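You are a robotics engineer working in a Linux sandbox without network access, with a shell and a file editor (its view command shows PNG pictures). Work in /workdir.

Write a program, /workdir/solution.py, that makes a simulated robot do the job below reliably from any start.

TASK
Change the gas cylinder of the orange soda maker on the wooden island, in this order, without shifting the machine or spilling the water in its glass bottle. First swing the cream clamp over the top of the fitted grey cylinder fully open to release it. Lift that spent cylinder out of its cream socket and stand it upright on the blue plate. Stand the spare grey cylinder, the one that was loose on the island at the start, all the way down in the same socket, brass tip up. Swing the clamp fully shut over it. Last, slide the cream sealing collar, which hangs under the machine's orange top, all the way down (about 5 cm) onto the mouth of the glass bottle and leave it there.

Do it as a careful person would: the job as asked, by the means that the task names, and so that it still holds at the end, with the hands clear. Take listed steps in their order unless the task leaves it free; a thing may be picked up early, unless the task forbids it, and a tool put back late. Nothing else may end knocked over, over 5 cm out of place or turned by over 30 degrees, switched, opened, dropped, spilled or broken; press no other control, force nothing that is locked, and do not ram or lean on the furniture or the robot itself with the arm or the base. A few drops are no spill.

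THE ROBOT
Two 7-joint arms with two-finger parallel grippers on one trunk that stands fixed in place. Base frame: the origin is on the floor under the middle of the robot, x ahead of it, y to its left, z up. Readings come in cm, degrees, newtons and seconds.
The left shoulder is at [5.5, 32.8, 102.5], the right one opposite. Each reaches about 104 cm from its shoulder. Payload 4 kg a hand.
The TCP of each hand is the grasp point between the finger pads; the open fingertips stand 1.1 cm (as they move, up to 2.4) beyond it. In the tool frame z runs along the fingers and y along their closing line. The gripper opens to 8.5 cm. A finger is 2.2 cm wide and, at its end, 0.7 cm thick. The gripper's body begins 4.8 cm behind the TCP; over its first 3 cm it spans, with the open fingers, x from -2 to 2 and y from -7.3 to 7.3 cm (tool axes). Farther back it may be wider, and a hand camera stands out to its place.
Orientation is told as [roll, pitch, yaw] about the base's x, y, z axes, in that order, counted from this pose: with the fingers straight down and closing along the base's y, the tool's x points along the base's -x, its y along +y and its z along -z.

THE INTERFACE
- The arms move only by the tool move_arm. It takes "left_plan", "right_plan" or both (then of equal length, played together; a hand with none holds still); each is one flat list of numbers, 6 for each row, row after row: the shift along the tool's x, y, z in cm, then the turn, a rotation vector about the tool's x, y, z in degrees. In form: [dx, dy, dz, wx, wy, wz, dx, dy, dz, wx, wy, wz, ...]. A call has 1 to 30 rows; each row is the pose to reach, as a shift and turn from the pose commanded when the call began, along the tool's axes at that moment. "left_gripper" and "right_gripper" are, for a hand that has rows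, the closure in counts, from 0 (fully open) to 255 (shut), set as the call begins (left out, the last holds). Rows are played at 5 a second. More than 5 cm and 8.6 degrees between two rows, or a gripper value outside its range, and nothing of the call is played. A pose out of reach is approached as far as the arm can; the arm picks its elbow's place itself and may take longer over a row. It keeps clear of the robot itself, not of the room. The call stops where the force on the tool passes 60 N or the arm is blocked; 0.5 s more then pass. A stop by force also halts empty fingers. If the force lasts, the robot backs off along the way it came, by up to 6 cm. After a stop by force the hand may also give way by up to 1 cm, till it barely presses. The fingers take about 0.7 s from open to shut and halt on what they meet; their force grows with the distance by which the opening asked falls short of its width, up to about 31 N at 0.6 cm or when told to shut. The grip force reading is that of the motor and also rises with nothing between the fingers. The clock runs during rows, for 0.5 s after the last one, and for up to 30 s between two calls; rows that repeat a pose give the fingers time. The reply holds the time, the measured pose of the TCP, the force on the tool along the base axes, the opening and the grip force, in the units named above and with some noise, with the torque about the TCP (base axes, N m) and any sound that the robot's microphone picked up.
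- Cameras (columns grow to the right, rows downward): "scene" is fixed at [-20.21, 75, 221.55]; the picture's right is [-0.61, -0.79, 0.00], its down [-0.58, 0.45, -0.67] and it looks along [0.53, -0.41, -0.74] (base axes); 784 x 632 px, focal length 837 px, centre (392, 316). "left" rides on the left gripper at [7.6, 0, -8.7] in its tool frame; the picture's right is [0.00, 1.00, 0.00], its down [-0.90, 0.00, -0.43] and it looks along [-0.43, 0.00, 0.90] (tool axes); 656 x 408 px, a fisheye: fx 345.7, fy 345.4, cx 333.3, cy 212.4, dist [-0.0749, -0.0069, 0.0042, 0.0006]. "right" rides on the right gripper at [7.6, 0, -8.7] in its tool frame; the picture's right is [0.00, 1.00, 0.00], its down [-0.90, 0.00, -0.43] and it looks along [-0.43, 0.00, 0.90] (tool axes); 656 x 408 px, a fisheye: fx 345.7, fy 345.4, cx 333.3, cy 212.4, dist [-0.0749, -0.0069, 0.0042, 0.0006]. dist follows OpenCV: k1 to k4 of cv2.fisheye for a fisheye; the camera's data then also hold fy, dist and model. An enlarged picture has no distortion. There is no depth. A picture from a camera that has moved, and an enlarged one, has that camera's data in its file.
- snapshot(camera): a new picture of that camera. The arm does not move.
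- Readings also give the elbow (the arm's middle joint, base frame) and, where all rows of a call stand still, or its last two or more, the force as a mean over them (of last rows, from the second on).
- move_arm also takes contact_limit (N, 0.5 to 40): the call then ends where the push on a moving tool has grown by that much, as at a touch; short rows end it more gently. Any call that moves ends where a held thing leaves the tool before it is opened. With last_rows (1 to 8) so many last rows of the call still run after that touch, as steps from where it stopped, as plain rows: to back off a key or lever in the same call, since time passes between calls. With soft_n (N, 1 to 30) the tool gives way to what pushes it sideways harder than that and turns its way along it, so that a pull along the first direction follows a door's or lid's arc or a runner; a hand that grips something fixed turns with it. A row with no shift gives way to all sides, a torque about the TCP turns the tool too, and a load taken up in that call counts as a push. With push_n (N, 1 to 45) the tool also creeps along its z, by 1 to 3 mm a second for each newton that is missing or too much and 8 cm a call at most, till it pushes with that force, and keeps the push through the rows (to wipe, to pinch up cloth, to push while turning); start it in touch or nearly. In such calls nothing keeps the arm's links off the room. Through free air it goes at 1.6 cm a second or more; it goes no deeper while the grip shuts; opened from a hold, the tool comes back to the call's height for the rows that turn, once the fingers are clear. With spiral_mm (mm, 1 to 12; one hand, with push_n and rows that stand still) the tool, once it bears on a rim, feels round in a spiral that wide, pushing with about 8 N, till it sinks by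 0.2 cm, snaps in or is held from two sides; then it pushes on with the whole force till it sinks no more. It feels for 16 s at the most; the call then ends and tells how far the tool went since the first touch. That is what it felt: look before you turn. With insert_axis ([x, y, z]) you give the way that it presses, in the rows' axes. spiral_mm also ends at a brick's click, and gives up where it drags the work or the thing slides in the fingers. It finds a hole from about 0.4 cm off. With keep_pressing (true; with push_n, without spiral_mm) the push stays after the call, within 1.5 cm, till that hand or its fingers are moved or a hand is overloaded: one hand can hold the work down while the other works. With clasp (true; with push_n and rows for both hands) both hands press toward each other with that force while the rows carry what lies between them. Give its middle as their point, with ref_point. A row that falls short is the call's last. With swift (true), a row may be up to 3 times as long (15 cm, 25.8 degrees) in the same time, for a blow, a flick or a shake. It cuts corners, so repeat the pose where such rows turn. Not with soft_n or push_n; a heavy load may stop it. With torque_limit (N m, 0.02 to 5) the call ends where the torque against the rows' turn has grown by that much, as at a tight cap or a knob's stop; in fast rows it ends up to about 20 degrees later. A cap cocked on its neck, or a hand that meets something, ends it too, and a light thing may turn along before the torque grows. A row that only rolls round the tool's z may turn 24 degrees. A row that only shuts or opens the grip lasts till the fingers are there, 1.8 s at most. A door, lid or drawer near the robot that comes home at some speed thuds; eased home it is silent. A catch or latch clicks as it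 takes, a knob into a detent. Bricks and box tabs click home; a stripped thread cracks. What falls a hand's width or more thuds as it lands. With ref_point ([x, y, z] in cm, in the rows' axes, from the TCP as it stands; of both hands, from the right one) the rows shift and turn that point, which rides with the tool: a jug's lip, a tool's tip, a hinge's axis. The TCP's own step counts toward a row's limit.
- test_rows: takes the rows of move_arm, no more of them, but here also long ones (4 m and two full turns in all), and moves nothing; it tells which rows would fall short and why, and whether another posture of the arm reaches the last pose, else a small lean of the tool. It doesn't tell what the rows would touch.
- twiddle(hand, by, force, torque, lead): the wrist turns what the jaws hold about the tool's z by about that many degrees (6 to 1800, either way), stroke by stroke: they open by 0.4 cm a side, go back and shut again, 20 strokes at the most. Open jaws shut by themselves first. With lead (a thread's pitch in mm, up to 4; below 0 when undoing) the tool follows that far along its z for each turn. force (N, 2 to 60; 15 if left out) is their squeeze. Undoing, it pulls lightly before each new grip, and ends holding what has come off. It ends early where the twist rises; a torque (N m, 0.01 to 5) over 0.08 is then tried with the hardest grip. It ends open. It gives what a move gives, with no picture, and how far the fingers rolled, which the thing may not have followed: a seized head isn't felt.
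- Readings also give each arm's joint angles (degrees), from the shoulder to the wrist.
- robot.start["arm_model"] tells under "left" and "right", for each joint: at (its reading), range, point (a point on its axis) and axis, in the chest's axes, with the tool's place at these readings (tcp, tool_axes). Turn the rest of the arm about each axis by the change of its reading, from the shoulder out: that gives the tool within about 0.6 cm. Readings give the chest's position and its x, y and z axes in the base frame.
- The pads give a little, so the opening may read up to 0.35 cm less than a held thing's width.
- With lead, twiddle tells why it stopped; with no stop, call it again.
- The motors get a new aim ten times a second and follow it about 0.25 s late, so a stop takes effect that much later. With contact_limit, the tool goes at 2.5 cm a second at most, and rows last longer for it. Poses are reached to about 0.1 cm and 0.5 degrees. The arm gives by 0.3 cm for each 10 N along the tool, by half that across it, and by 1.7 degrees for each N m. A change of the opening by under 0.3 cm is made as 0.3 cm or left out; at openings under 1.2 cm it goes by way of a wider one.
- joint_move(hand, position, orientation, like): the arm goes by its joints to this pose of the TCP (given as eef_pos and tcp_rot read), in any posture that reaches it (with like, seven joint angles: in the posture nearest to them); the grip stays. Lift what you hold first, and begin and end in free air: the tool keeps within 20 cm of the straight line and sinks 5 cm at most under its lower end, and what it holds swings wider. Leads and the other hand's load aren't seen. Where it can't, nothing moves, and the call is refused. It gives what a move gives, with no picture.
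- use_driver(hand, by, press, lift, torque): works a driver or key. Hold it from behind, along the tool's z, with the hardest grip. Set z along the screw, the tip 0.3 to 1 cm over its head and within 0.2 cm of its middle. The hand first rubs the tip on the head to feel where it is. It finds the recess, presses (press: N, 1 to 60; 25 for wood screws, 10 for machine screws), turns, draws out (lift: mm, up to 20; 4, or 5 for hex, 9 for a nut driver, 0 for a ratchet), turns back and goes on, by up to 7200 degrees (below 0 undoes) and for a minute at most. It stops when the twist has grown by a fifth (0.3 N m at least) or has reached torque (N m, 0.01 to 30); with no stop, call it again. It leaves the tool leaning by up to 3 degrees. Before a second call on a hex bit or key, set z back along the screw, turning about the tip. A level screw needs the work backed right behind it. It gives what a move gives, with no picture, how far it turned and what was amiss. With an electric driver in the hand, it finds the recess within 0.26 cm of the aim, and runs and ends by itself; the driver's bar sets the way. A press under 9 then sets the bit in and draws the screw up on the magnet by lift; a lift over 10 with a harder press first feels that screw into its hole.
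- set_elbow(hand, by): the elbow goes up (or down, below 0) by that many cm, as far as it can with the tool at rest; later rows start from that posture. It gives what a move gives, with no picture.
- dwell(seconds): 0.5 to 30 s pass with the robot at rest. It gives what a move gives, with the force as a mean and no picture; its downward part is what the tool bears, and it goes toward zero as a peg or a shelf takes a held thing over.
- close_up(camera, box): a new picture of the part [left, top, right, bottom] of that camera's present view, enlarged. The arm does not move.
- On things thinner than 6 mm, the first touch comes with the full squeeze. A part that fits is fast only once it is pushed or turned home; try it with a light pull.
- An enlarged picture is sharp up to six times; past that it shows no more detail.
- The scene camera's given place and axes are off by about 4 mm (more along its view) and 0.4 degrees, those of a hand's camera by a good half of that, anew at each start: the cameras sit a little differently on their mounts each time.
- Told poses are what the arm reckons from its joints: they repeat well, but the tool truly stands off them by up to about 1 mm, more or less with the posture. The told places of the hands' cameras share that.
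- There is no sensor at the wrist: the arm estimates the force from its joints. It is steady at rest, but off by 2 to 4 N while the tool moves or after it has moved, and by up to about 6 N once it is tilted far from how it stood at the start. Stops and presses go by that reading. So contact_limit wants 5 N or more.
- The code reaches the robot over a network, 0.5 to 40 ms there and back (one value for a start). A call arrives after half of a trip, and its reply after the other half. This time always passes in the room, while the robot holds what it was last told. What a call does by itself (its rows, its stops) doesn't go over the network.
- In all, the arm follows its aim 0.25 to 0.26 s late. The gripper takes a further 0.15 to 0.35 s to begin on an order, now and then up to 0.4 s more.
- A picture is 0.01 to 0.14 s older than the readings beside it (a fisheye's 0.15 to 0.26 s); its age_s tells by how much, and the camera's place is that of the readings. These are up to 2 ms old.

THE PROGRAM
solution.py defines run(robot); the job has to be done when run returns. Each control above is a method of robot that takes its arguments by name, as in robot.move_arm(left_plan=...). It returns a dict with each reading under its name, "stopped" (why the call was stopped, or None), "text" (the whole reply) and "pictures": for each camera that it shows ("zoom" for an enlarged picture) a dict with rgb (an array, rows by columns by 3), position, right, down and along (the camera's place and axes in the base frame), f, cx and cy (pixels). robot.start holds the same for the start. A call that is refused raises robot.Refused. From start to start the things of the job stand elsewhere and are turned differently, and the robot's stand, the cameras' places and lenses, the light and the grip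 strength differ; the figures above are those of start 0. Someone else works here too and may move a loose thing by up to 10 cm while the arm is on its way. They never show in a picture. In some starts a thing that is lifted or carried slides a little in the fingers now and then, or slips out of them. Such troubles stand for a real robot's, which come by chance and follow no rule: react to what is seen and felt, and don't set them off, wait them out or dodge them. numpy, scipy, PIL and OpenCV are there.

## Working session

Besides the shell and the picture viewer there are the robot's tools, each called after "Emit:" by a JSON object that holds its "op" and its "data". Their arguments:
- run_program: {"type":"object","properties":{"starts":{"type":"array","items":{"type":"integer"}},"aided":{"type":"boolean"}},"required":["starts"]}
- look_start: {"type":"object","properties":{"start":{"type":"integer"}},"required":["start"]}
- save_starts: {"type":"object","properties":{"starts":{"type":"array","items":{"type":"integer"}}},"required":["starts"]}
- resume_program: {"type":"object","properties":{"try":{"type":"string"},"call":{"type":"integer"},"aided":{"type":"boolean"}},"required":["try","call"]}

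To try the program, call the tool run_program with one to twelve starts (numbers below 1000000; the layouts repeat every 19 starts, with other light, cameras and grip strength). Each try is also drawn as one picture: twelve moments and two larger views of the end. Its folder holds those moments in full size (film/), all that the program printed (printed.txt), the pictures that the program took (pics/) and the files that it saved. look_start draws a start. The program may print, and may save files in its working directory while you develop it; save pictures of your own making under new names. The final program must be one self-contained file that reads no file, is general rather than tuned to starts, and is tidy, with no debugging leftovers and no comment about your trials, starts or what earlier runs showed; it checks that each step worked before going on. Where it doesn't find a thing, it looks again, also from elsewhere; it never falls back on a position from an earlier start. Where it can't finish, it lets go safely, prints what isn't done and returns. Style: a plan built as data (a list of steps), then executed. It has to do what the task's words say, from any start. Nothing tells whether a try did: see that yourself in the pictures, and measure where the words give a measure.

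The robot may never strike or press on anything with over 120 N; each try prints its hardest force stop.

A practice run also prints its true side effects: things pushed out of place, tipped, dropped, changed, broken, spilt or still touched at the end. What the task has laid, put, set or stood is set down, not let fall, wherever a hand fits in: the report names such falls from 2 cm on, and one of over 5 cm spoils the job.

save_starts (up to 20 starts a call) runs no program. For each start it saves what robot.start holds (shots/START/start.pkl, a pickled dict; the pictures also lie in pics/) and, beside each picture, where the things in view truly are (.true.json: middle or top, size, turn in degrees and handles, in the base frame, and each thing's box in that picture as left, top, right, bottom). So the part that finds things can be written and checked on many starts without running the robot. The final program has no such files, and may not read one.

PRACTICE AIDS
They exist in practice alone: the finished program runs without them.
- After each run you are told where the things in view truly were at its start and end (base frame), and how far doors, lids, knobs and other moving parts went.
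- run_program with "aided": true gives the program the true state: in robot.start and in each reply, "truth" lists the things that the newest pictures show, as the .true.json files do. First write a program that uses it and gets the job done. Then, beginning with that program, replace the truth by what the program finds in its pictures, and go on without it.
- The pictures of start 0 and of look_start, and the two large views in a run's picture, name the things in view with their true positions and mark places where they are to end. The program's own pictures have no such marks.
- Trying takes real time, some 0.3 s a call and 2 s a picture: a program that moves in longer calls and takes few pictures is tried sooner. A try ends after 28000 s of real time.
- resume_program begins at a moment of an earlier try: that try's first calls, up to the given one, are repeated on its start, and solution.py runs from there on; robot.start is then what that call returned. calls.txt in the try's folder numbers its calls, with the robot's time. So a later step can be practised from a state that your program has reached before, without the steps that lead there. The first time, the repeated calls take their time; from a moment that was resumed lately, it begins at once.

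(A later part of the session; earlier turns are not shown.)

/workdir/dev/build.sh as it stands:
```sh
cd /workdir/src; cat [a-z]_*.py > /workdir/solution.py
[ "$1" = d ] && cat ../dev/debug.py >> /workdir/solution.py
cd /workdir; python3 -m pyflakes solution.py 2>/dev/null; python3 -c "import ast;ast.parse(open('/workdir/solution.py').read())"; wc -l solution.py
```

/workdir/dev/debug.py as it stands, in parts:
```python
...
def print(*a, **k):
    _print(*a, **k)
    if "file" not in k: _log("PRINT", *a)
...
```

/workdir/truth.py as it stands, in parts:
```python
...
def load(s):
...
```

Emit:
{"op": "run_program", "data": {"starts": [209,210,211,212,213,214,215,216,217,218,219,220], "aided": false}}

```text
start 209: the program ran to its end; ended at 373 s after 315 calls; force stops 0; side effects: none; picture: runs/026_start209/film.png
truly, at the start (base frame, cm): soda maker cylinder clamp middle [83.2, 28.3, 123.7], turned to -0.0 degrees (shut 0.0, open 100.0); soda gas cylinder middle [83.2, 28.6, 107.8], turned 0.0 degrees; side plate middle [40.4, 32.0, 92.1], turned 9.0 degrees; soda gas cylinder middle [75.7, 2.4, 106.0], turned -161.0 degrees; soda maker sealing head middle [83.2, 41.8, 117.4], slid to 0.06 (shut 0.0, open 5.3)
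truly, at the end (base frame, cm): soda maker cylinder clamp middle [83.2, 28.3, 123.7], turned to -0.0 degrees (shut 0.0, open 100.0); soda gas cylinder middle [40.4, 32.1, 106.5], turned 40.0 degrees; side plate middle [40.4, 32.0, 92.1], turned 9.0 degrees; soda gas cylinder middle [83.3, 28.6, 107.8], turned -143.0 degrees; soda maker cylinder bay top [83.2, 28.6, 92.8], turned 180.0 degrees; soda maker sealing head middle [83.2, 41.8, 112.1], slid to 5.3 (shut 0.0, open 5.3); soda maker gas button middle [83.2, 39.8, 124.8], slid to -0.0 (shut 0.0, open 0.3)
truly, parts that move: soda maker cylinder clamp turns from 0 (shut) to 100 (open) degrees: -0 at the start, -0 to 100 on the way, -0 at the end; soda maker sealing head slides from 0 (shut) to 53 (open) mm: 0.6 at the start, 0.4 to 53 on the way, 53 at the end; soda maker gas button slides from 0 (shut) to 3 (open) mm: -0 at the start, -0 to -0 on the way, -0 at the end
Done: find the soda maker, the plate and the spare cylinder.
Done: swing the clamp open.
Done: stand the spent cylinder on the plate.
Done: stand the spare cylinder in the socket.
Done: swing the clamp shut.
Done: slide the collar down onto the bottle.
Done: take the hands clear.

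start 210: the program ran to its end; ended at 429 s after 342 calls; force stops 0; side effects: none; picture: runs/026_start210/film.png
truly, at the start (base frame, cm): soda maker cylinder clamp middle [71.4, 19.3, 123.7], turned to -0.0 degrees (shut 0.0, open 100.0); soda gas cylinder middle [71.4, 19.6, 107.8], turned 0.0 degrees; side plate middle [30.8, 49.7, 92.1], turned 75.0 degrees; soda gas cylinder middle [76.8, -8.6, 106.0], turned -50.0 degrees; soda maker cylinder bay top [71.4, 19.6, 92.8], turned -180.0 degrees; soda maker sealing head middle [71.4, 32.8, 117.4], slid to 0.06 (shut 0.0, open 5.3); soda maker middle [71.4, 26.6, 107.7], turned -180.0 degrees; soda maker gas button middle [71.4, 30.8, 124.8], slid to -0.0 (shut 0.0, open 0.3); soda carafe middle [71.4, 31.8, 101.9], turned -135.0 degrees
truly, at the end (base frame, cm): soda maker cylinder clamp middle [71.4, 19.3, 123.7], turned to -0.0 degrees (shut 0.0, open 100.0); soda gas cylinder middle [31.0, 49.7, 106.5], turned 6.0 degrees; side plate middle [30.8, 49.7, 92.1], turned 75.0 degrees; soda gas cylinder middle [71.5, 19.6, 107.8], turned -51.0 degrees; soda maker cylinder bay top [71.4, 19.6, 92.8], turned 180.0 degrees; soda maker sealing head middle [71.4, 32.8, 112.1], slid to 5.3 (shut 0.0, open 5.3); soda maker gas button middle [71.4, 30.8, 124.8], slid to -0.0 (shut 0.0, open 0.3); soda maker middle [71.4, 26.6, 107.7], turned 180.0 degrees
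truly, parts that move: soda maker cylinder clamp turns from 0 (shut) to 100 (open) degrees: -0 at the start, -0 to 100 on the way, -0 at the end; soda maker sealing head slides from 0 (shut) to 53 (open) mm: 0.6 at the start, 0.4 to 53 on the way, 53 at the end; soda maker gas button slides from 0 (shut) to 3 (open) mm: -0 at the start, -0 to -0 on the way, -0 at the end
Done: find the soda maker, the plate and the spare cylinder.
Done: swing the clamp open.
Done: stand the spent cylinder on the plate.
Done: stand the spare cylinder in the socket.
Done: swing the clamp shut.
Done: slide the collar down onto the bottle.
Done: take the hands clear.

start 211: the program ran to its end; ended at 448 s after 348 calls; force stops 0; side effects: none; picture: runs/026_start211/film.png
truly, at the start (base frame, cm): soda maker cylinder clamp middle [64.2, -25.1, 123.7], turned to -0.0 degrees (shut 0.0, open 100.0); soda gas cylinder middle [64.4, -24.9, 107.8], turned -45.0 degrees; side plate middle [57.7, 22.8, 92.1], turned -97.0 degrees; soda gas cylinder middle [49.1, -52.4, 106.0], turned 132.0 degrees; soda maker cylinder bay top [64.4, -24.9, 92.8], turned 135.0 degrees; soda maker sealing head middle [73.7, -15.6, 117.4], slid to 0.06 (shut 0.0, open 5.3); soda maker middle [69.3, -20.0, 107.7], turned 135.0 degrees; soda maker gas button middle [72.3, -17.0, 124.8], slid to -0.0 (shut 0.0, open 0.3); soda carafe middle [73.0, -16.3, 101.9], turned 180.0 degrees
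truly, at the end (base frame, cm): soda maker cylinder clamp middle [64.2, -25.1, 123.7], turned to -0.0 degrees (shut 0.0, open 100.0); soda gas cylinder middle [57.9, 22.0, 106.5], turned -15.0 degrees; side plate middle [57.7, 22.8, 92.1], turned -97.0 degrees; soda gas cylinder middle [64.4, -24.9, 107.8], turned 132.0 degrees; soda maker cylinder bay top [64.4, -24.9, 92.8], turned 135.0 degrees; soda maker sealing head middle [73.7, -15.6, 112.1], slid to 5.3 (shut 0.0, open 5.3); soda maker gas button middle [72.3, -17.0, 124.8], slid to -0.0 (shut 0.0, open 0.3)
truly, parts that move: soda maker cylinder clamp turns from 0 (shut) to 100 (open) degrees: -0 at the start, -0 to 100 on the way, -0 at the end; soda maker sealing head slides from 0 (shut) to 53 (open) mm: 0.6 at the start, 0.4 to 53 on the way, 53 at the end; soda maker gas button slides from 0 (shut) to 3 (open) mm: -0 at the start, -0 to -0 on the way, -0 at the end
Done: find the soda maker, the plate and the spare cylinder.
Done: swing the clamp open.
Done: stand the spent cylinder on the plate.
Done: stand the spare cylinder in the socket.
Done: swing the clamp shut.
Done: slide the collar down onto the bottle.
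Done: take the hands clear.

start 212: the program ran to its end; ended at 509 s after 433 calls; force stops 0; side effects: none; picture: runs/026_start212/film.png
truly, at the start (base frame, cm): soda maker cylinder clamp middle [71.7, 33.2, 123.7], turned to -0.0 degrees (shut 0.0, open 100.0); soda gas cylinder middle [71.7, 33.5, 107.8], turned 0.0 degrees; side plate middle [38.4, 49.4, 92.1], turned -160.0 degrees; soda gas cylinder middle [65.7, 13.9, 106.0], turned -160.0 degrees; soda maker cylinder bay top [71.7, 33.5, 92.8], turned -180.0 degrees; soda maker sealing head middle [71.7, 46.6, 117.4], slid to 0.06 (shut 0.0, open 5.3); soda maker middle [71.7, 40.4, 107.7], turned -180.0 degrees; soda maker gas button middle [71.7, 44.7, 124.8], slid to -0.0 (shut 0.0, open 0.3); soda carafe middle [71.7, 45.7, 101.9], turned -135.0 degrees
truly, at the end (base frame, cm): soda maker cylinder clamp middle [71.7, 33.2, 123.7], turned to -0.0 degrees (shut 0.0, open 100.0); soda gas cylinder middle [38.8, 49.2, 106.5], turned 6.0 degrees; side plate middle [38.4, 49.4, 92.1], turned -159.0 degrees; soda gas cylinder middle [71.8, 33.5, 107.8], turned -136.0 degrees; soda maker cylinder bay top [71.7, 33.5, 92.8], turned -180.0 degrees; soda maker sealing head middle [71.7, 46.6, 112.1], slid to 5.3 (shut 0.0, open 5.3); soda maker gas button middle [71.7, 44.7, 124.8], slid to -0.0 (shut 0.0, open 0.3); soda maker middle [71.7, 40.4, 107.7], turned -180.0 degrees
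truly, parts that move: soda maker cylinder clamp turns from 0 (shut) to 100 (open) degrees: -0 at the start, -0 to 100 on the way, -0 at the end; soda maker sealing head slides from 0 (shut) to 53 (open) mm: 0.6 at the start, 0.4 to 53 on the way, 53 at the end; soda maker gas button slides from 0 (shut) to 3 (open) mm: -0 at the start, -0 to -0 on the way, -0 at the end
Done: find the soda maker, the plate and the spare cylinder.
Done: swing the clamp open.
Trying again to stand the spent cylinder on the plate: the spare cylinder slipped or touched something.
Done: stand the spent cylinder on the plate.
Done: stand the spare cylinder in the socket.
Done: swing the clamp shut.
Done: slide the collar down onto the bottle.
Done: take the hands clear.

start 213: the program ran to its end; ended at 445 s after 351 calls; force stops 0; side effects: none; picture: runs/026_start213/film.png
truly, at the start (base frame, cm): soda maker cylinder clamp middle [54.1, -23.8, 123.7], turned to -0.0 degrees (shut 0.0, open 100.0); soda gas cylinder middle [54.3, -23.6, 107.8], turned -45.0 degrees; side plate middle [58.6, 17.4, 92.1], turned -159.0 degrees; soda gas cylinder middle [46.3, -40.7, 106.0], turned -67.0 degrees; soda maker cylinder bay top [54.3, -23.6, 92.8], turned 135.0 degrees; soda maker sealing head middle [63.6, -14.3, 117.4], slid to 0.06 (shut 0.0, open 5.3); soda maker middle [59.2, -18.7, 107.7], turned 135.0 degrees; soda maker gas button middle [62.2, -15.7, 124.8], slid to -0.0 (shut 0.0, open 0.3); soda carafe middle [62.9, -15.0, 101.9], turned 180.0 degrees
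truly, at the end (base frame, cm): soda maker cylinder clamp middle [54.1, -23.8, 123.7], turned to -0.0 degrees (shut 0.0, open 100.0); soda gas cylinder middle [58.9, 17.9, 106.5], turned -16.0 degrees; side plate middle [58.6, 17.4, 92.1], turned -159.0 degrees; soda gas cylinder middle [54.3, -23.6, 107.8], turned -68.0 degrees; soda maker cylinder bay top [54.3, -23.6, 92.8], turned 135.0 degrees; soda maker sealing head middle [63.6, -14.3, 112.1], slid to 5.3 (shut 0.0, open 5.3); soda maker gas button middle [62.2, -15.7, 124.8], slid to -0.0 (shut 0.0, open 0.3); soda maker middle [59.2, -18.7, 107.7], turned 135.0 degrees
truly, parts that move: soda maker cylinder clamp turns from 0 (shut) to 100 (open) degrees: -0 at the start, -0 to 100 on the way, -0 at the end; soda maker sealing head slides from 0 (shut) to 53 (open) mm: 0.6 at the start, 0.4 to 53 on the way, 53 at the end; soda maker gas button slides from 0 (shut) to 3 (open) mm: -0 at the start, -0 to -0 on the way, -0 at the end
Done: find the soda maker, the plate and the spare cylinder.
Done: swing the clamp open.
Done: stand the spent cylinder on the plate.
Done: stand the spare cylinder in the socket.
Done: swing the clamp shut.
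Done: slide the collar down onto the bottle.
Done: take the hands clear.

start 214: the program ran to its end; ended at 407 s after 365 calls; force stops 0; side effects: none; picture: runs/026_start214/film.png
truly, at the start (base frame, cm): soda maker cylinder clamp middle [65.9, 31.9, 123.7], turned to -0.0 degrees (shut 0.0, open 100.0); soda gas cylinder middle [65.9, 32.2, 107.8], turned 0.0 degrees; side plate middle [19.3, 52.8, 92.1], turned 21.0 degrees; soda gas cylinder middle [56.1, 11.2, 106.0], turned -160.0 degrees; soda maker cylinder bay top [65.9, 32.2, 92.8], turned -180.0 degrees; soda maker sealing head middle [65.9, 45.4, 117.4], slid to 0.06 (shut 0.0, open 5.3); soda maker middle [65.9, 39.2, 107.7], turned -180.0 degrees; soda maker gas button middle [65.9, 43.4, 124.8], slid to -0.0 (shut 0.0, open 0.3); soda carafe middle [65.9, 44.4, 101.9], turned -135.0 degrees
truly, at the end (base frame, cm): soda maker cylinder clamp middle [65.9, 31.9, 123.7], turned to -0.0 degrees (shut 0.0, open 100.0); soda gas cylinder middle [18.8, 53.1, 106.5], turned 91.0 degrees; side plate middle [19.3, 52.8, 92.1], turned 21.0 degrees; soda gas cylinder middle [65.8, 32.2, 107.8], turned -142.0 degrees; soda maker cylinder bay top [65.9, 32.2, 92.8], turned 180.0 degrees; soda maker sealing head middle [65.9, 45.4, 112.1], slid to 5.3 (shut 0.0, open 5.3); soda maker gas button middle [65.9, 43.4, 124.8], slid to -0.0 (shut 0.0, open 0.3); soda maker middle [65.9, 39.2, 107.7], turned 180.0 degrees
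truly, parts that move: soda maker cylinder clamp turns from 0 (shut) to 100 (open) degrees: -0 at the start, -0 to 100 on the way, -0 at the end; soda maker sealing head slides from 0 (shut) to 53 (open) mm: 0.6 at the start, 0.4 to 53 on the way, 53 at the end; soda maker gas button slides from 0 (shut) to 3 (open) mm: -0 at the start, -0 to -0 on the way, -0 at the end
Done: find the soda maker, the plate and the spare cylinder.
Done: swing the clamp open.
Done: stand the spent cylinder on the plate.
Done: stand the spare cylinder in the socket.
Done: swing the clamp shut.
Done: slide the collar down onto the bottle.
Done: take the hands clear.

start 215: the program ran to its end; ended at 448 s after 359 calls; force stops 0; side effects: none; picture: runs/026_start215/film.png
truly, at the start (base frame, cm): soda maker cylinder clamp middle [52.0, -38.8, 123.7], turned to -0.0 degrees (shut 0.0, open 100.0); soda gas cylinder middle [52.2, -38.6, 107.8], turned -45.0 degrees; side plate middle [48.6, 2.1, 92.1], turned 166.0 degrees; soda gas cylinder middle [42.7, -66.2, 106.0], turned -162.0 degrees; soda maker cylinder bay top [52.2, -38.6, 92.8], turned 135.0 degrees; soda maker sealing head middle [61.5, -29.3, 117.4], slid to 0.06 (shut 0.0, open 5.3); soda maker middle [57.1, -33.7, 107.7], turned 135.0 degrees; soda maker gas button middle [60.1, -30.7, 124.8], slid to -0.0 (shut 0.0, open 0.3); soda carafe middle [60.8, -30.0, 101.9], turned 180.0 degrees
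truly, at the end (base frame, cm): soda maker cylinder clamp middle [52.0, -38.8, 123.7], turned to -0.0 degrees (shut 0.0, open 100.0); soda gas cylinder middle [48.4, 2.2, 106.5], turned -21.0 degrees; side plate middle [48.6, 2.1, 92.1], turned 166.0 degrees; soda gas cylinder middle [52.1, -38.6, 107.8], turned -154.0 degrees; soda maker cylinder bay top [52.2, -38.6, 92.8], turned 135.0 degrees; soda maker sealing head middle [61.5, -29.3, 112.1], slid to 5.3 (shut 0.0, open 5.3); soda maker gas button middle [60.1, -30.7, 124.8], slid to -0.0 (shut 0.0, open 0.3); soda maker middle [57.1, -33.7, 107.7], turned 135.0 degrees
truly, parts that move: soda maker cylinder clamp turns from 0 (shut) to 100 (open) degrees: -0 at the start, -0 to 100 on the way, -0 at the end; soda maker sealing head slides from 0 (shut) to 53 (open) mm: 0.6 at the start, 0.4 to 53 on the way, 53 at the end; soda maker gas button slides from 0 (shut) to 3 (open) mm: -0 at the start, -0 to -0 on the way, -0 at the end
Done: find the soda maker, the plate and the spare cylinder.
Done: swing the clamp open.
Done: stand the spent cylinder on the plate.
Done: stand the spare cylinder in the socket.
Done: swing the clamp shut.
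Done: slide the collar down onto the bottle.
Done: take the hands clear.

start 216: the program ran to its end; ended at 445 s after 359 calls; force stops 0; side effects: none; picture: runs/026_start216/film.png
truly, at the start (base frame, cm): soda maker cylinder clamp middle [60.8, 29.9, 123.7], turned to -0.0 degrees (shut 0.0, open 100.0); soda gas cylinder middle [60.8, 30.2, 107.8], turned 0.0 degrees; side plate middle [35.4, 64.8, 92.1], turned 166.0 degrees; soda gas cylinder middle [58.3, 6.1, 106.0], turned -178.0 degrees; soda maker cylinder bay top [60.8, 30.2, 92.8], turned -180.0 degrees; soda maker sealing head middle [60.8, 43.4, 117.4], slid to 0.06 (shut 0.0, open 5.3); soda maker middle [60.8, 37.2, 107.7], turned -180.0 degrees; soda maker gas button middle [60.8, 41.4, 124.8], slid to -0.0 (shut 0.0, open 0.3); soda carafe middle [60.8, 42.4, 101.9], turned -135.0 degrees
truly, at the end (base frame, cm): soda maker cylinder clamp middle [60.8, 29.9, 123.7], turned to -0.0 degrees (shut 0.0, open 100.0); soda gas cylinder middle [35.4, 64.9, 106.5], turned 41.0 degrees; side plate middle [35.4, 64.8, 92.1], turned 166.0 degrees; soda gas cylinder middle [60.7, 30.2, 107.8], turned -177.0 degrees; soda maker cylinder bay top [60.8, 30.2, 92.8], turned -180.0 degrees; soda maker sealing head middle [60.8, 43.4, 112.1], slid to 5.3 (shut 0.0, open 5.3); soda maker gas button middle [60.8, 41.4, 124.8], slid to -0.0 (shut 0.0, open 0.3); soda maker middle [60.8, 37.2, 107.7], turned -180.0 degrees; soda carafe middle [60.8, 42.4, 101.9], turned -135.0 degrees
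truly, parts that move: soda maker cylinder clamp turns from 0 (shut) to 100 (open) degrees: -0 at the start, -0 to 100 on the way, -0 at the end; soda maker sealing head slides from 0 (shut) to 53 (open) mm: 0.6 at the start, 0.4 to 53 on the way, 53 at the end; soda maker gas button slides from 0 (shut) to 3 (open) mm: -0 at the start, -0 to -0 on the way, -0 at the end
Done: find the soda maker, the plate and the spare cylinder.
Done: swing the clamp open.
Done: stand the spent cylinder on the plate.
Done: stand the spare cylinder in the socket.
Done: swing the clamp shut.
Done: slide the collar down onto the bottle.
Done: take the hands clear.

start 217: the program ran to its end; ended at 421 s after 348 calls; force stops 0; side effects: none; picture: runs/026_start217/film.png
truly, at the start (base frame, cm): soda maker cylinder clamp middle [64.2, -20.8, 123.7], turned to -0.0 degrees (shut 0.0, open 100.0); soda gas cylinder middle [64.4, -20.6, 107.8], turned -45.0 degrees; side plate middle [61.2, 10.8, 92.1], turned -5.0 degrees; soda gas cylinder middle [51.5, -45.3, 106.0], turned -52.0 degrees; soda maker cylinder bay top [64.4, -20.6, 92.8], turned 135.0 degrees; soda maker sealing head middle [73.7, -11.3, 117.4], slid to 0.06 (shut 0.0, open 5.3); soda maker middle [69.3, -15.7, 107.7], turned 135.0 degrees; soda maker gas button middle [72.3, -12.7, 124.8], slid to -0.0 (shut 0.0, open 0.3); soda carafe middle [73.0, -12.0, 101.9], turned 180.0 degrees
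truly, at the end (base frame, cm): soda maker cylinder clamp middle [64.2, -20.8, 123.7], turned to -0.0 degrees (shut 0.0, open 100.0); soda gas cylinder middle [61.3, 10.4, 106.5], turned -14.0 degrees; side plate middle [61.2, 10.8, 92.1], turned -6.0 degrees; soda gas cylinder middle [64.4, -20.7, 107.8], turned -52.0 degrees; soda maker cylinder bay top [64.4, -20.6, 92.8], turned 135.0 degrees; soda maker sealing head middle [73.7, -11.3, 112.1], slid to 5.3 (shut 0.0, open 5.3); soda maker gas button middle [72.3, -12.7, 124.8], slid to -0.0 (shut 0.0, open 0.3)
truly, parts that move: soda maker cylinder clamp turns from 0 (shut) to 100 (open) degrees: -0 at the start, -0 to 100 on the way, -0 at the end; soda maker sealing head slides from 0 (shut) to 53 (open) mm: 0.6 at the start, 0.4 to 53 on the way, 53 at the end; soda maker gas button slides from 0 (shut) to 3 (open) mm: -0 at the start, -0 to -0 on the way, -0 at the end
Done: find the soda maker, the plate and the spare cylinder.
Done: swing the clamp open.
Done: stand the spent cylinder on the plate.
Done: stand the spare cylinder in the socket.
Done: swing the clamp shut.
Done: slide the collar down onto the bottle.
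Done: take the hands clear.

start 218: the program ran to its end; ended at 625 s after 462 calls; force stops 0; side effects: none; picture: runs/026_start218/film.png
truly, at the start (base frame, cm): soda maker cylinder clamp middle [69.2, -22.5, 123.7], turned to -0.0 degrees (shut 0.0, open 100.0); soda gas cylinder middle [69.4, -22.3, 107.8], turned -45.0 degrees; side plate middle [87.2, 17.4, 92.1], turned -23.0 degrees; soda gas cylinder middle [54.9, -27.3, 106.0], turned -136.0 degrees; soda maker cylinder bay top [69.4, -22.3, 92.8], turned 135.0 degrees; soda maker sealing head middle [78.7, -13.0, 117.4], slid to 0.06 (shut 0.0, open 5.3); soda maker middle [74.3, -17.4, 107.7], turned 135.0 degrees
truly, at the end (base frame, cm): soda maker cylinder clamp middle [69.2, -22.5, 123.7], turned to -0.0 degrees (shut 0.0, open 100.0); soda gas cylinder middle [86.7, 17.2, 106.5], turned -44.0 degrees; side plate middle [87.2, 17.4, 92.1], turned -23.0 degrees; soda gas cylinder middle [69.3, -22.2, 107.8], turned -95.0 degrees; soda maker cylinder bay top [69.4, -22.3, 92.8], turned 135.0 degrees; soda maker sealing head middle [78.7, -13.0, 112.1], slid to 5.3 (shut 0.0, open 5.3); soda maker gas button middle [77.3, -14.4, 124.8], slid to -0.0 (shut 0.0, open 0.3)
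truly, parts that move: soda maker cylinder clamp turns from 0 (shut) to 100 (open) degrees: -0 at the start, -0 to 100 on the way, -0 at the end; soda maker sealing head slides from 0 (shut) to 53 (open) mm: 0.6 at the start, 0.4 to 53 on the way, 53 at the end; soda maker gas button slides from 0 (shut) to 3 (open) mm: -0 at the start, -0 to -0 on the way, -0 at the end
Done: find the soda maker, the plate and the spare cylinder.
Done: swing the clamp open.
Done: stand the spent cylinder on the plate.
Done: stand the spare cylinder in the socket.
Done: swing the clamp shut.
Done: slide the collar down onto the bottle.
Done: take the hands clear.

start 219: the program ran to its end; ended at 232 s after 189 calls; force stops 0; side effects: soda cylinder is still touched; picture: runs/026_start219/film.png
truly, at the start (base frame, cm): soda maker cylinder clamp middle [75.5, 15.2, 123.7], turned to -0.0 degrees (shut 0.0, open 100.0); soda gas cylinder middle [75.5, 15.5, 107.8], turned 0.0 degrees; side plate middle [34.9, 33.2, 92.1], turned 118.0 degrees; soda gas cylinder middle [74.1, -10.0, 106.0], turned 67.0 degrees; soda maker cylinder bay top [75.5, 15.5, 92.8], turned -180.0 degrees; soda maker sealing head middle [75.5, 28.7, 117.4], slid to 0.06 (shut 0.0, open 5.3); soda maker middle [75.5, 22.5, 107.7], turned -180.0 degrees; soda maker gas button middle [75.5, 26.7, 124.8], slid to -0.0 (shut 0.0, open 0.3); soda carafe middle [75.5, 27.7, 101.9], turned -135.0 degrees
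truly, at the end (base frame, cm): soda maker cylinder clamp middle [75.5, 18.5, 128.6], turned to 100.0 degrees (shut 0.0, open 100.0); soda gas cylinder middle [69.8, 9.7, 107.6], turned 4.0 degrees; side plate middle [34.9, 33.2, 92.1], turned 118.0 degrees; soda gas cylinder middle [74.1, -10.0, 106.0], turned 67.0 degrees; soda maker cylinder bay top [75.5, 15.4, 92.7], turned 180.0 degrees; soda maker sealing head middle [75.6, 28.1, 117.5], slid to 0.04 (shut 0.0, open 5.3); soda maker middle [75.5, 22.1, 107.8], turned 180.0 degrees; soda maker gas button middle [75.6, 26.0, 124.9], slid to -0.0 (shut 0.0, open 0.3); soda carafe middle [75.6, 27.4, 102.0], turned -135.0 degrees
truly, parts that move: soda maker cylinder clamp turns from 0 (shut) to 100 (open) degrees: -0 at the start, -0 to 100 on the way, 100 at the end; soda maker sealing head slides from 0 (shut) to 53 (open) mm: 0.6 at the start, 0.4 to 0.6 on the way, 0.4 at the end; soda maker gas button slides from 0 (shut) to 3 (open) mm: -0 at the start, -0 to -0 on the way, -0 at the end
Done: find the soda maker, the plate and the spare cylinder.
Done: swing the clamp open.
Trying again to stand the spent cylinder on the plate: the spent cylinder slipped or touched something.
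Trying again to stand the spent cylinder on the plate: the spent cylinder slipped or touched something.
Trying again to stand the spent cylinder on the plate: the spent cylinder slipped or touched something.
Trying again to stand the spent cylinder on the plate: the spent cylinder slipped or touched something.
Trying again to stand the spent cylinder on the plate: the spent cylinder slipped or touched something.
Trying again to stand the spent cylinder on the plate: the spent cylinder slipped or touched something.
Trying again to stand the spent cylinder on the plate: the spent cylinder slipped or touched something.
Trying again to stand the spent cylinder on the plate: the spent cylinder slipped or touched something.
Trying again to stand the spent cylinder on the plate: the spent cylinder slipped or touched something.
Trying again to stand the spent cylinder on the plate: the spent cylinder slipped or touched something.
Stopping: 10 attempts failed.
Trying again to set the cylinder down: the spent cylinder slipped or touched something.
Trying again to set the cylinder down: the spent cylinder slipped or touched something.
Trying again to set the cylinder down: the spent cylinder slipped or touched something.
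Trying again to set the cylinder down: the spent cylinder slipped or touched something.
Trying again to set the cylinder down: the spent cylinder slipped or touched something.
Trying again to set the cylinder down: the spent cylinder slipped or touched something.
Trying again to set the cylinder down: the spent cylinder slipped or touched something.
Trying again to set the cylinder down: the spent cylinder slipped or touched something.
Trying again to set the cylinder down: the spent cylinder slipped or touched something.
Trying again to set the cylinder down: the spent cylinder slipped or touched something.
Could not set the cylinder down: 10 attempts failed.
Not done: stand the spent cylinder on the plate; stand the spare cylinder in the socket; swing the clamp shut; slide the collar down onto the bottle; take the hands clear.

start 220: the program ran to its end; ended at 471 s after 390 calls; force stops 0; side effects: none; picture: runs/026_start220/film.png
truly, at the start (base frame, cm): soda maker cylinder clamp middle [84.7, 20.2, 123.7], turned to -0.0 degrees (shut 0.0, open 100.0); soda gas cylinder middle [84.7, 20.5, 107.8], turned 0.0 degrees; side plate middle [50.9, 45.1, 92.1], turned 83.0 degrees; soda gas cylinder middle [75.6, 5.4, 106.0], turned -11.0 degrees; soda maker cylinder bay top [84.7, 20.5, 92.8], turned -180.0 degrees; soda maker sealing head middle [84.7, 33.6, 117.4], slid to 0.06 (shut 0.0, open 5.3)
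truly, at the end (base frame, cm): soda maker cylinder clamp middle [84.7, 20.2, 123.7], turned to -0.0 degrees (shut 0.0, open 100.0); soda gas cylinder middle [50.8, 45.3, 106.5], turned 24.0 degrees; side plate middle [50.9, 45.1, 92.1], turned 83.0 degrees; soda gas cylinder middle [84.6, 20.4, 107.8], turned -13.0 degrees; soda maker cylinder bay top [84.7, 20.5, 92.8], turned 180.0 degrees; soda maker sealing head middle [84.7, 33.6, 112.1], slid to 5.3 (shut 0.0, open 5.3); soda maker gas button middle [84.7, 31.7, 124.8], slid to -0.0 (shut 0.0, open 0.3)
truly, parts that move: soda maker cylinder clamp turns from 0 (shut) to 100 (open) degrees: -0 at the start, -0 to 100 on the way, -0 at the end; soda maker sealing head slides from 0 (shut) to 53 (open) mm: 0.6 at the start, 0.4 to 53 on the way, 53 at the end; soda maker gas button slides from 0 (shut) to 3 (open) mm: -0 at the start, -0 to -0 on the way, -0 at the end
Done: find the soda maker, the plate and the spare cylinder.
Done: swing the clamp open.
Done: stand the spent cylinder on the plate.
Done: stand the spare cylinder in the socket.
Done: swing the clamp shut.
Done: slide the collar down onto the bottle.
Done: take the hands clear.
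```

View /workdir/runs/026_start219/film.png

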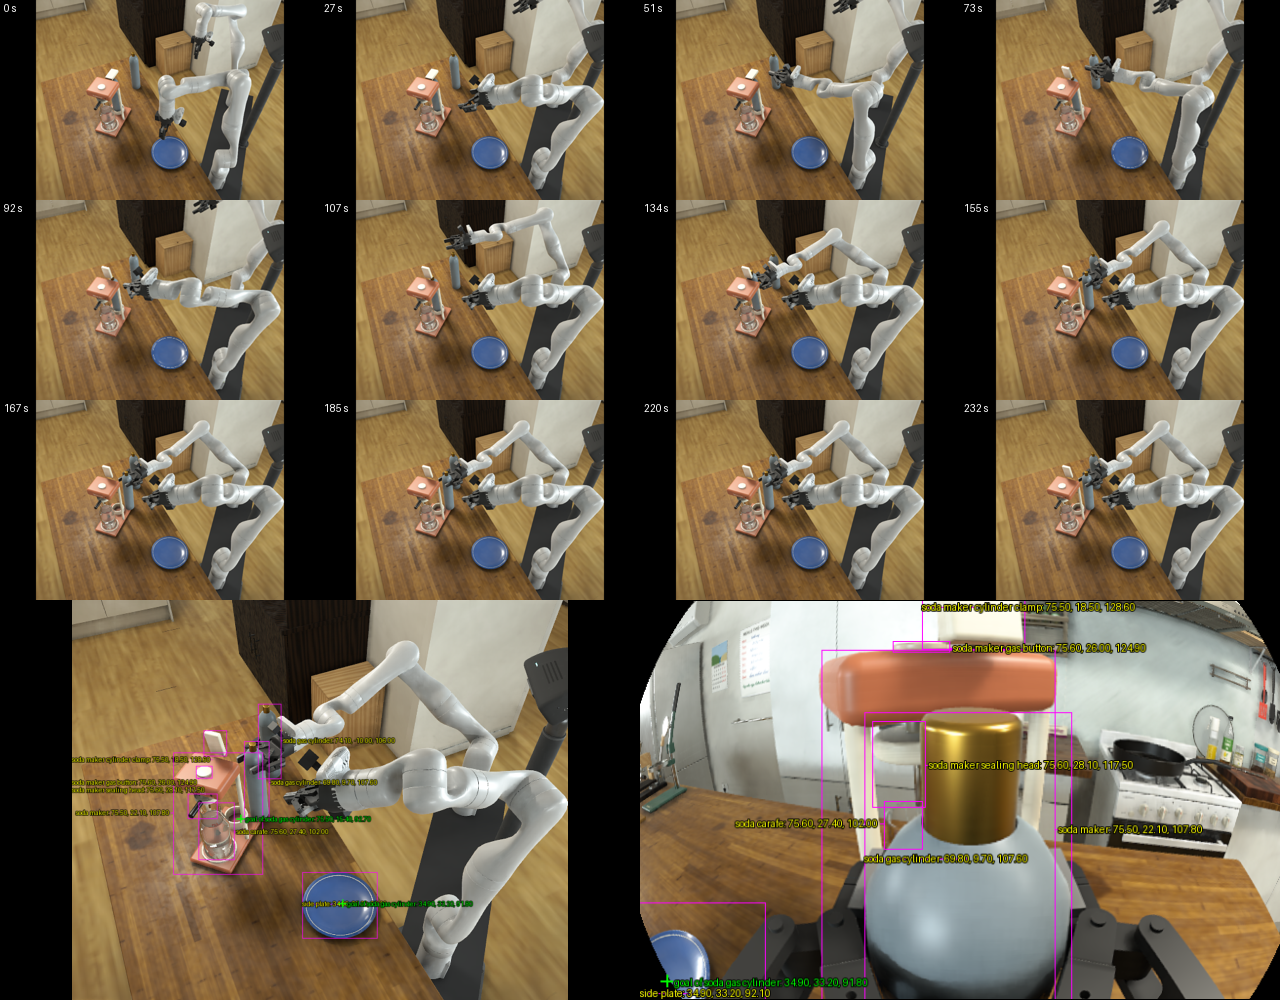

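```bash
cd /workdir; ls runs/026_start219 runs/026_start219/film; ls runs/026_start219/pics | grep png | tail -70 | tr '\n' ' '; echo; sed -n 60,130p runs/026_start219/calls.txt | cut -c1-220
```

```text
runs/026_start219:
calls.txt
film
film.png
pics
printed.txt
solution.py

runs/026_start219/film:
00_0s.png
01_27s.png
02_51s.png
03_73s.png
04_92s.png
05_107s.png
06_134s.png
07_155s.png
08_167s.png
09_185s.png
10_220s.png
11_232s.png
063_scene.png 066_left.png 067_scene.png 077_right.png 078_scene.png 081_right.png 082_scene.png 085_right.png 086_scene.png 089_right.png 090_scene.png 094_right.png 095_scene.png 098_right.png 099_scene.png 102_right.png 103_scene.png 106_right.png 110_right.png 111_scene.png 114_right.png 115_scene.png 121_right.png 122_scene.png 127_right.png 128_scene.png 130_right.png 131_scene.png 133_right.png 134_scene.png 136_right.png 137_scene.png 139_right.png 140_scene.png 142_right.png 143_scene.png 145_right.png 146_scene.png 148_right.png 149_scene.png 151_right.png 153_right.png 154_scene.png 156_right.png 158_right.png 159_scene.png 161_right.png 163_right.png 164_scene.png 166_right.png 168_right.png 169_scene.png 171_right.png 173_right.png 174_scene.png 176_right.png 178_right.png 179_scene.png 181_right.png 183_right.png 184_scene.png 186_right.png 188_right.png 189_scene.png 191_right.png 193_right.png 194_scene.png 196_right.png 198_right.png 199_scene.png 
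60 86.2 s snapshot
61 88.3 s joint_move
62 90.3 s joint_move
63 92.2 s joint_move
64 94.2 s joint_move
65 97.1 s joint_move
66 99.0 s joint_move
67 100.0 s dwell
68 100.1 s snapshot
69 100.1 s snapshot
70 102.2 s joint_move
71 103.2 s dwell
72 103.3 s snapshot
73 103.3 s snapshot
74 105.4 s joint_move
75 106.5 s dwell
76 106.5 s snapshot
77 106.6 s snapshot
78 108.6 s joint_move
79 109.7 s dwell
80 109.7 s snapshot
81 109.8 s snapshot
82 111.8 s joint_move
83 114.0 s move_arm
84 115.0 s dwell
85 115.1 s snapshot
86 115.1 s snapshot
87 118.0 s move_arm
88 119.0 s dwell
89 119.1 s snapshot
90 119.1 s snapshot
91 122.7 s move_arm
92 123.7 s dwell
93 123.8 s snapshot
94 123.8 s snapshot
95 126.9 s move_arm
96 127.9 s dwell
97 128.0 s snapshot
98 132.4 s move_arm
99 133.4 s dwell
100 133.5 s snapshot
101 133.6 s snapshot
102 137.4 s move_arm
103 138.4 s dwell
104 138.5 s snapshot
105 139.6 s snapshot
106 141.4 s move_arm
107 142.4 s move_arm
108 143.3 s move_arm
109 144.3 s move_arm
110 145.3 s dwell
111 145.4 s snapshot
112 146.4 s snapshot
113 148.3 s move_arm
114 149.2 s move_arm
115 150.1 s move_arm
116 151.2 s dwell
117 151.2 s snapshot
118 152.2 s snapshot
119 154.2 s dwell
120 154.2 s snapshot
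121 155.3 s snapshot
122 157.2 s dwell
123 157.3 s snapshot
124 158.2 s snapshot
125 160.1 s dwell
126 160.2 s snapshot
127 161.2 s snapshot
128 163.3 s dwell
129 163.3 s snapshot
130 164.3 s snapshot
```

```bash
cd /workdir; cp solution.py dev/solution_026.py; sh dev/build.sh d
```

```text
1713 solution.py
```

Emit:
{"op": "run_program", "data": {"starts": [219], "aided": true}}

```text
start 219: the program ran to its end; ended at 417 s after 319 calls; force stops 0; side effects: none; picture: runs/027_start219/film.png
truly, at the start (base frame, cm): soda maker cylinder clamp middle [75.5, 15.2, 123.7], turned to -0.0 degrees (shut 0.0, open 100.0); soda gas cylinder middle [75.5, 15.5, 107.8], turned 0.0 degrees; side plate middle [34.9, 33.2, 92.1], turned 118.0 degrees; soda gas cylinder middle [74.1, -10.0, 106.0], turned 67.0 degrees; soda maker cylinder bay top [75.5, 15.5, 92.8], turned -180.0 degrees; soda maker sealing head middle [75.5, 28.7, 117.4], slid to 0.06 (shut 0.0, open 5.3); soda maker middle [75.5, 22.5, 107.7], turned -180.0 degrees; soda maker gas button middle [75.5, 26.7, 124.8], slid to -0.0 (shut 0.0, open 0.3); soda carafe middle [75.5, 27.7, 101.9], turned -135.0 degrees
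truly, at the end (base frame, cm): soda maker cylinder clamp middle [75.5, 15.2, 123.7], turned to -0.0 degrees (shut 0.0, open 100.0); soda gas cylinder middle [35.1, 32.9, 106.5], turned 0.0 degrees; side plate middle [34.9, 33.2, 92.1], turned 118.0 degrees; soda gas cylinder middle [75.5, 15.6, 107.8], turned 69.0 degrees; soda maker cylinder bay top [75.5, 15.5, 92.8], turned 180.0 degrees; soda maker sealing head middle [75.5, 28.7, 112.1], slid to 5.3 (shut 0.0, open 5.3); soda maker gas button middle [75.5, 26.7, 124.8], slid to -0.0 (shut 0.0, open 0.3)
truly, parts that move: soda maker cylinder clamp turns from 0 (shut) to 100 (open) degrees: -0 at the start, -0 to 100 on the way, -0 at the end; soda maker sealing head slides from 0 (shut) to 53 (open) mm: 0.6 at the start, 0.4 to 53 on the way, 53 at the end; soda maker gas button slides from 0 (shut) to 3 (open) mm: -0 at the start, -0 to -0 on the way, -0 at the end
Done: find the soda maker, the plate and the spare cylinder.
Done: swing the clamp open.
Done: stand the spent cylinder on the plate.
Done: stand the spare cylinder in the socket.
Done: swing the clamp shut.
Done: slide the collar down onto the bottle.
Done: take the hands clear.
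calls 319 t 417.0
```

```bash
cd /workdir; sh dev/build.sh; python3 - <<'EOF'
import json,cv2,numpy as np
d='runs/026_start219/pics/'
ims=[]
for n in ['106_right','110_right','114_right','121_right','127_right','130_right']:
    im=cv2.imread(d+n+'.png');j=json.load(open(d+n+'.json'))
    print(n,j.get('position'),j.get('along'))
    cv2.putText(im,n,(5,20),0,.7,(0,0,255),2);ims.append(cv2.resize(im,None,fx=.7,fy=.7))
cv2.imwrite('/tmp/a.png',np.vstack([np.hstack(ims[:3]),np.hstack(ims[3:])]))
EOF
grep -n "" runs/026_start219/printed.txt | head -3; grep -n "check\|move_arm r" runs/027_start219/log.txt | sed -n 1,22p | cut -c1-250
```

```text
1648 solution.py
106_right [71.34, 8.04, 119.34] [0.4511, 0.7814, -0.4312]
110_right [71.36, 8.11, 123.34] [0.451, 0.7802, -0.4334]
114_right [66.34, 3.57, 123.72] [0.4518, 0.7818, -0.4298]
121_right [66.23, 3.58, 123.69] [0.4537, 0.7836, -0.4243]
127_right [66.34, 3.59, 123.51] [0.4523, 0.7824, -0.4281]
130_right [66.34, 3.59, 123.5] [0.4523, 0.7824, -0.4282]
1:Done: find the soda maker, the plate and the spare cylinder.
2:Done: swing the clamp open.
3:Trying again to stand the spent cylinder on the plate: the spent cylinder slipped or touched something.
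2:[  2    4.2] move_arm r 7  [37.39, -33.51, 132.98] [0.0, -38.0, 0.1] F [0.0, 0.7, 1.1] gap 8.51 q [ 88 -32  23  82  48 102 136] 
138:[ 83  115.8] move_arm r 8 {'right_gripper': 0} [70.84, 6.85, 111.79] [-46.0, 90.0, -166.1] F [1.9, 2.2, 1.7] gap 8.51 q [-14  55 -54  90  63 -30 -12] 
146:[ 87  119.8] move_arm r 10 {'contact_limit': 8.0} [72.86, 10.77, 111.72] [-45.7, 90.0, -165.8] F [2.3, 0.4, 2.6] gap 8.51 q [ -9  58 -53  83  63 -27 -13] 
155:[ 91  124.5] move_arm r 13 {'contact_limit': 8.0} [75.58, 15.49, 111.8] [-65.9, 90.0, 174.6] F [1.5, -0.8, 4.5] gap 8.51 q [ -2  62 -54  72  70 -22 -19] 
163:[ 95  128.7] move_arm r 8 {'right_gripper': 255} [75.55, 15.51, 111.84] [-35.1, 90.0, -154.6] F [0.0, -2.3, 3.4] gap 5.93 q [ -2  62 -54  73  68 -22 -18] 
167:[ 98  134.3] move_arm r 12  [75.64, 15.59, 115.86] [-42.1, 89.8, -161.9] F [3.0, 1.7, -11.7] gap 5.93 q [ -2  59 -56  70  76 -18 -26] 
170:[100  135.3]     check hold (19.04 0.00 0.02 0.00) last (19.14 0.00 0.11 0.09) 103/11 ref (19.16 0.00 0.12 0.04) foot [75.54 15.54 96.78] unloaded 3.4 0.1s
175:[102  140.5] move_arm r 16 {'contact_limit': 7.0} [69.21, 9.99, 115.87] [147.4, 90.0, 27.4] F [1.6, 0.2, -11.0] gap 5.93 q [-11  50 -54  90  58 -28 -13] 
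178:[104  141.5]     check hold (19.04 0.00 0.02 0.00) last (19.19 0.00 0.11 0.08) 103/10 ref (19.16 0.00 0.12 0.04) foot [69.23  9.98 96.83] unloaded 3.4 0.1s
183:[106  146.4] move_arm r 15 {'contact_limit': 7.0} [62.0, 8.61, 111.54] [135.2, 90.0, 15.3] F [2.0, -0.7, -10.5] gap 5.93 q [-11  46 -48 107  44 -41   1] 
186:[108  147.5]     check hold (19.04 0.00 0.02 0.00) last (19.16 0.00 0.11 0.06) 102/11 ref (19.16 0.00 0.12 0.04) foot [62.02  8.62 92.48] unloaded 3.4 0.1s
192:[111  153.0] move_arm r 16 {'contact_limit': 7.0} [54.8, 13.84, 111.5] [133.0, 90.0, 13.0] F [2.9, 0.5, -10.6] gap 5.93 q [ -3  44 -51 115  25 -47  17] 
195:[113  154.1]     check hold (19.04 0.00 0.02 0.00) last (19.17 0.00 0.11 0.06) 100/13 ref (19.16 0.00 0.12 0.04) foot [54.82 13.85 92.46] unloaded 3.4 0.1s
200:[115  158.6] move_arm r 16 {'contact_limit': 7.0} [48.38, 20.1, 111.5] [132.6, 90.0, 12.6] F [2.4, -0.4, -8.1] gap 5.93 q [ 11  42 -48 117  10 -54  24] 
203:[117  159.6]     check hold (19.04 0.00 0.02 0.00) last (19.16 0.00 0.11 0.03) 95/18 ref (19.16 0.00 0.12 0.04) foot [48.37 20.16 92.51] unloaded 3.4 0.1s
209:[120  165.0] move_arm r 14 {'contact_limit': 7.0} [42.77, 25.81, 113.16] [133.5, 90.0, 13.4] F [3.0, 0.5, -10.8] gap 5.93 q [ 21  42 -53 115  -5 -56  35] 
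212:[122  166.1]     check hold (19.04 0.00 0.02 0.00) last (19.17 0.00 0.11 0.05) 96/17 ref (19.16 0.00 0.12 0.04) foot [42.76 25.82 94.1 ] unloaded 3.4 0.1s
217:[124  171.9] move_arm r 18 {'contact_limit': 7.0} [35.28, 33.17, 113.12] [94.7, 90.0, -25.2] F [2.9, -0.8, -12.2] gap 5.93 q [ 38  44 -51 109 -18 -62  43] 
220:[126  172.9]     check hold (19.04 0.00 0.02 0.00) last (19.18 0.00 0.10 0.04) 90/24 ref (19.16 0.00 0.12 0.04) foot [35.27 33.19 94.1 ] unloaded 3.4 0.1s
227:[129  174.3]     check hold (19.04 0.00 0.02 0.00) last (19.18 0.00 0.11 0.04) 88/26 ref (19.16 0.00 0.12 0.04) foot [35.27 33.19 94.1 ] unloaded 3.4 0.1s
232:[131  175.9] move_arm r 4 {'contact_limit': 7.0} [35.0, 32.74, 111.77] [101.5, 90.0, -18.5] F [-0.1, 2.1, -7.6] gap 5.93 q [ 38  46 -51 110 -17 -65  43] 
233:[132  178.4] move_arm r 11 {'contact_limit': 6.0} [35.11, 32.84, 110.58] [129.3, 90.0, 9.3] F [2.9, -1.4, -5.2] gap 5.93 q [ 38  47 -50 111 -16 -66  42] ["stopped in row 10 (right hand): the force on the tool changed by as much as was asked; the 
```

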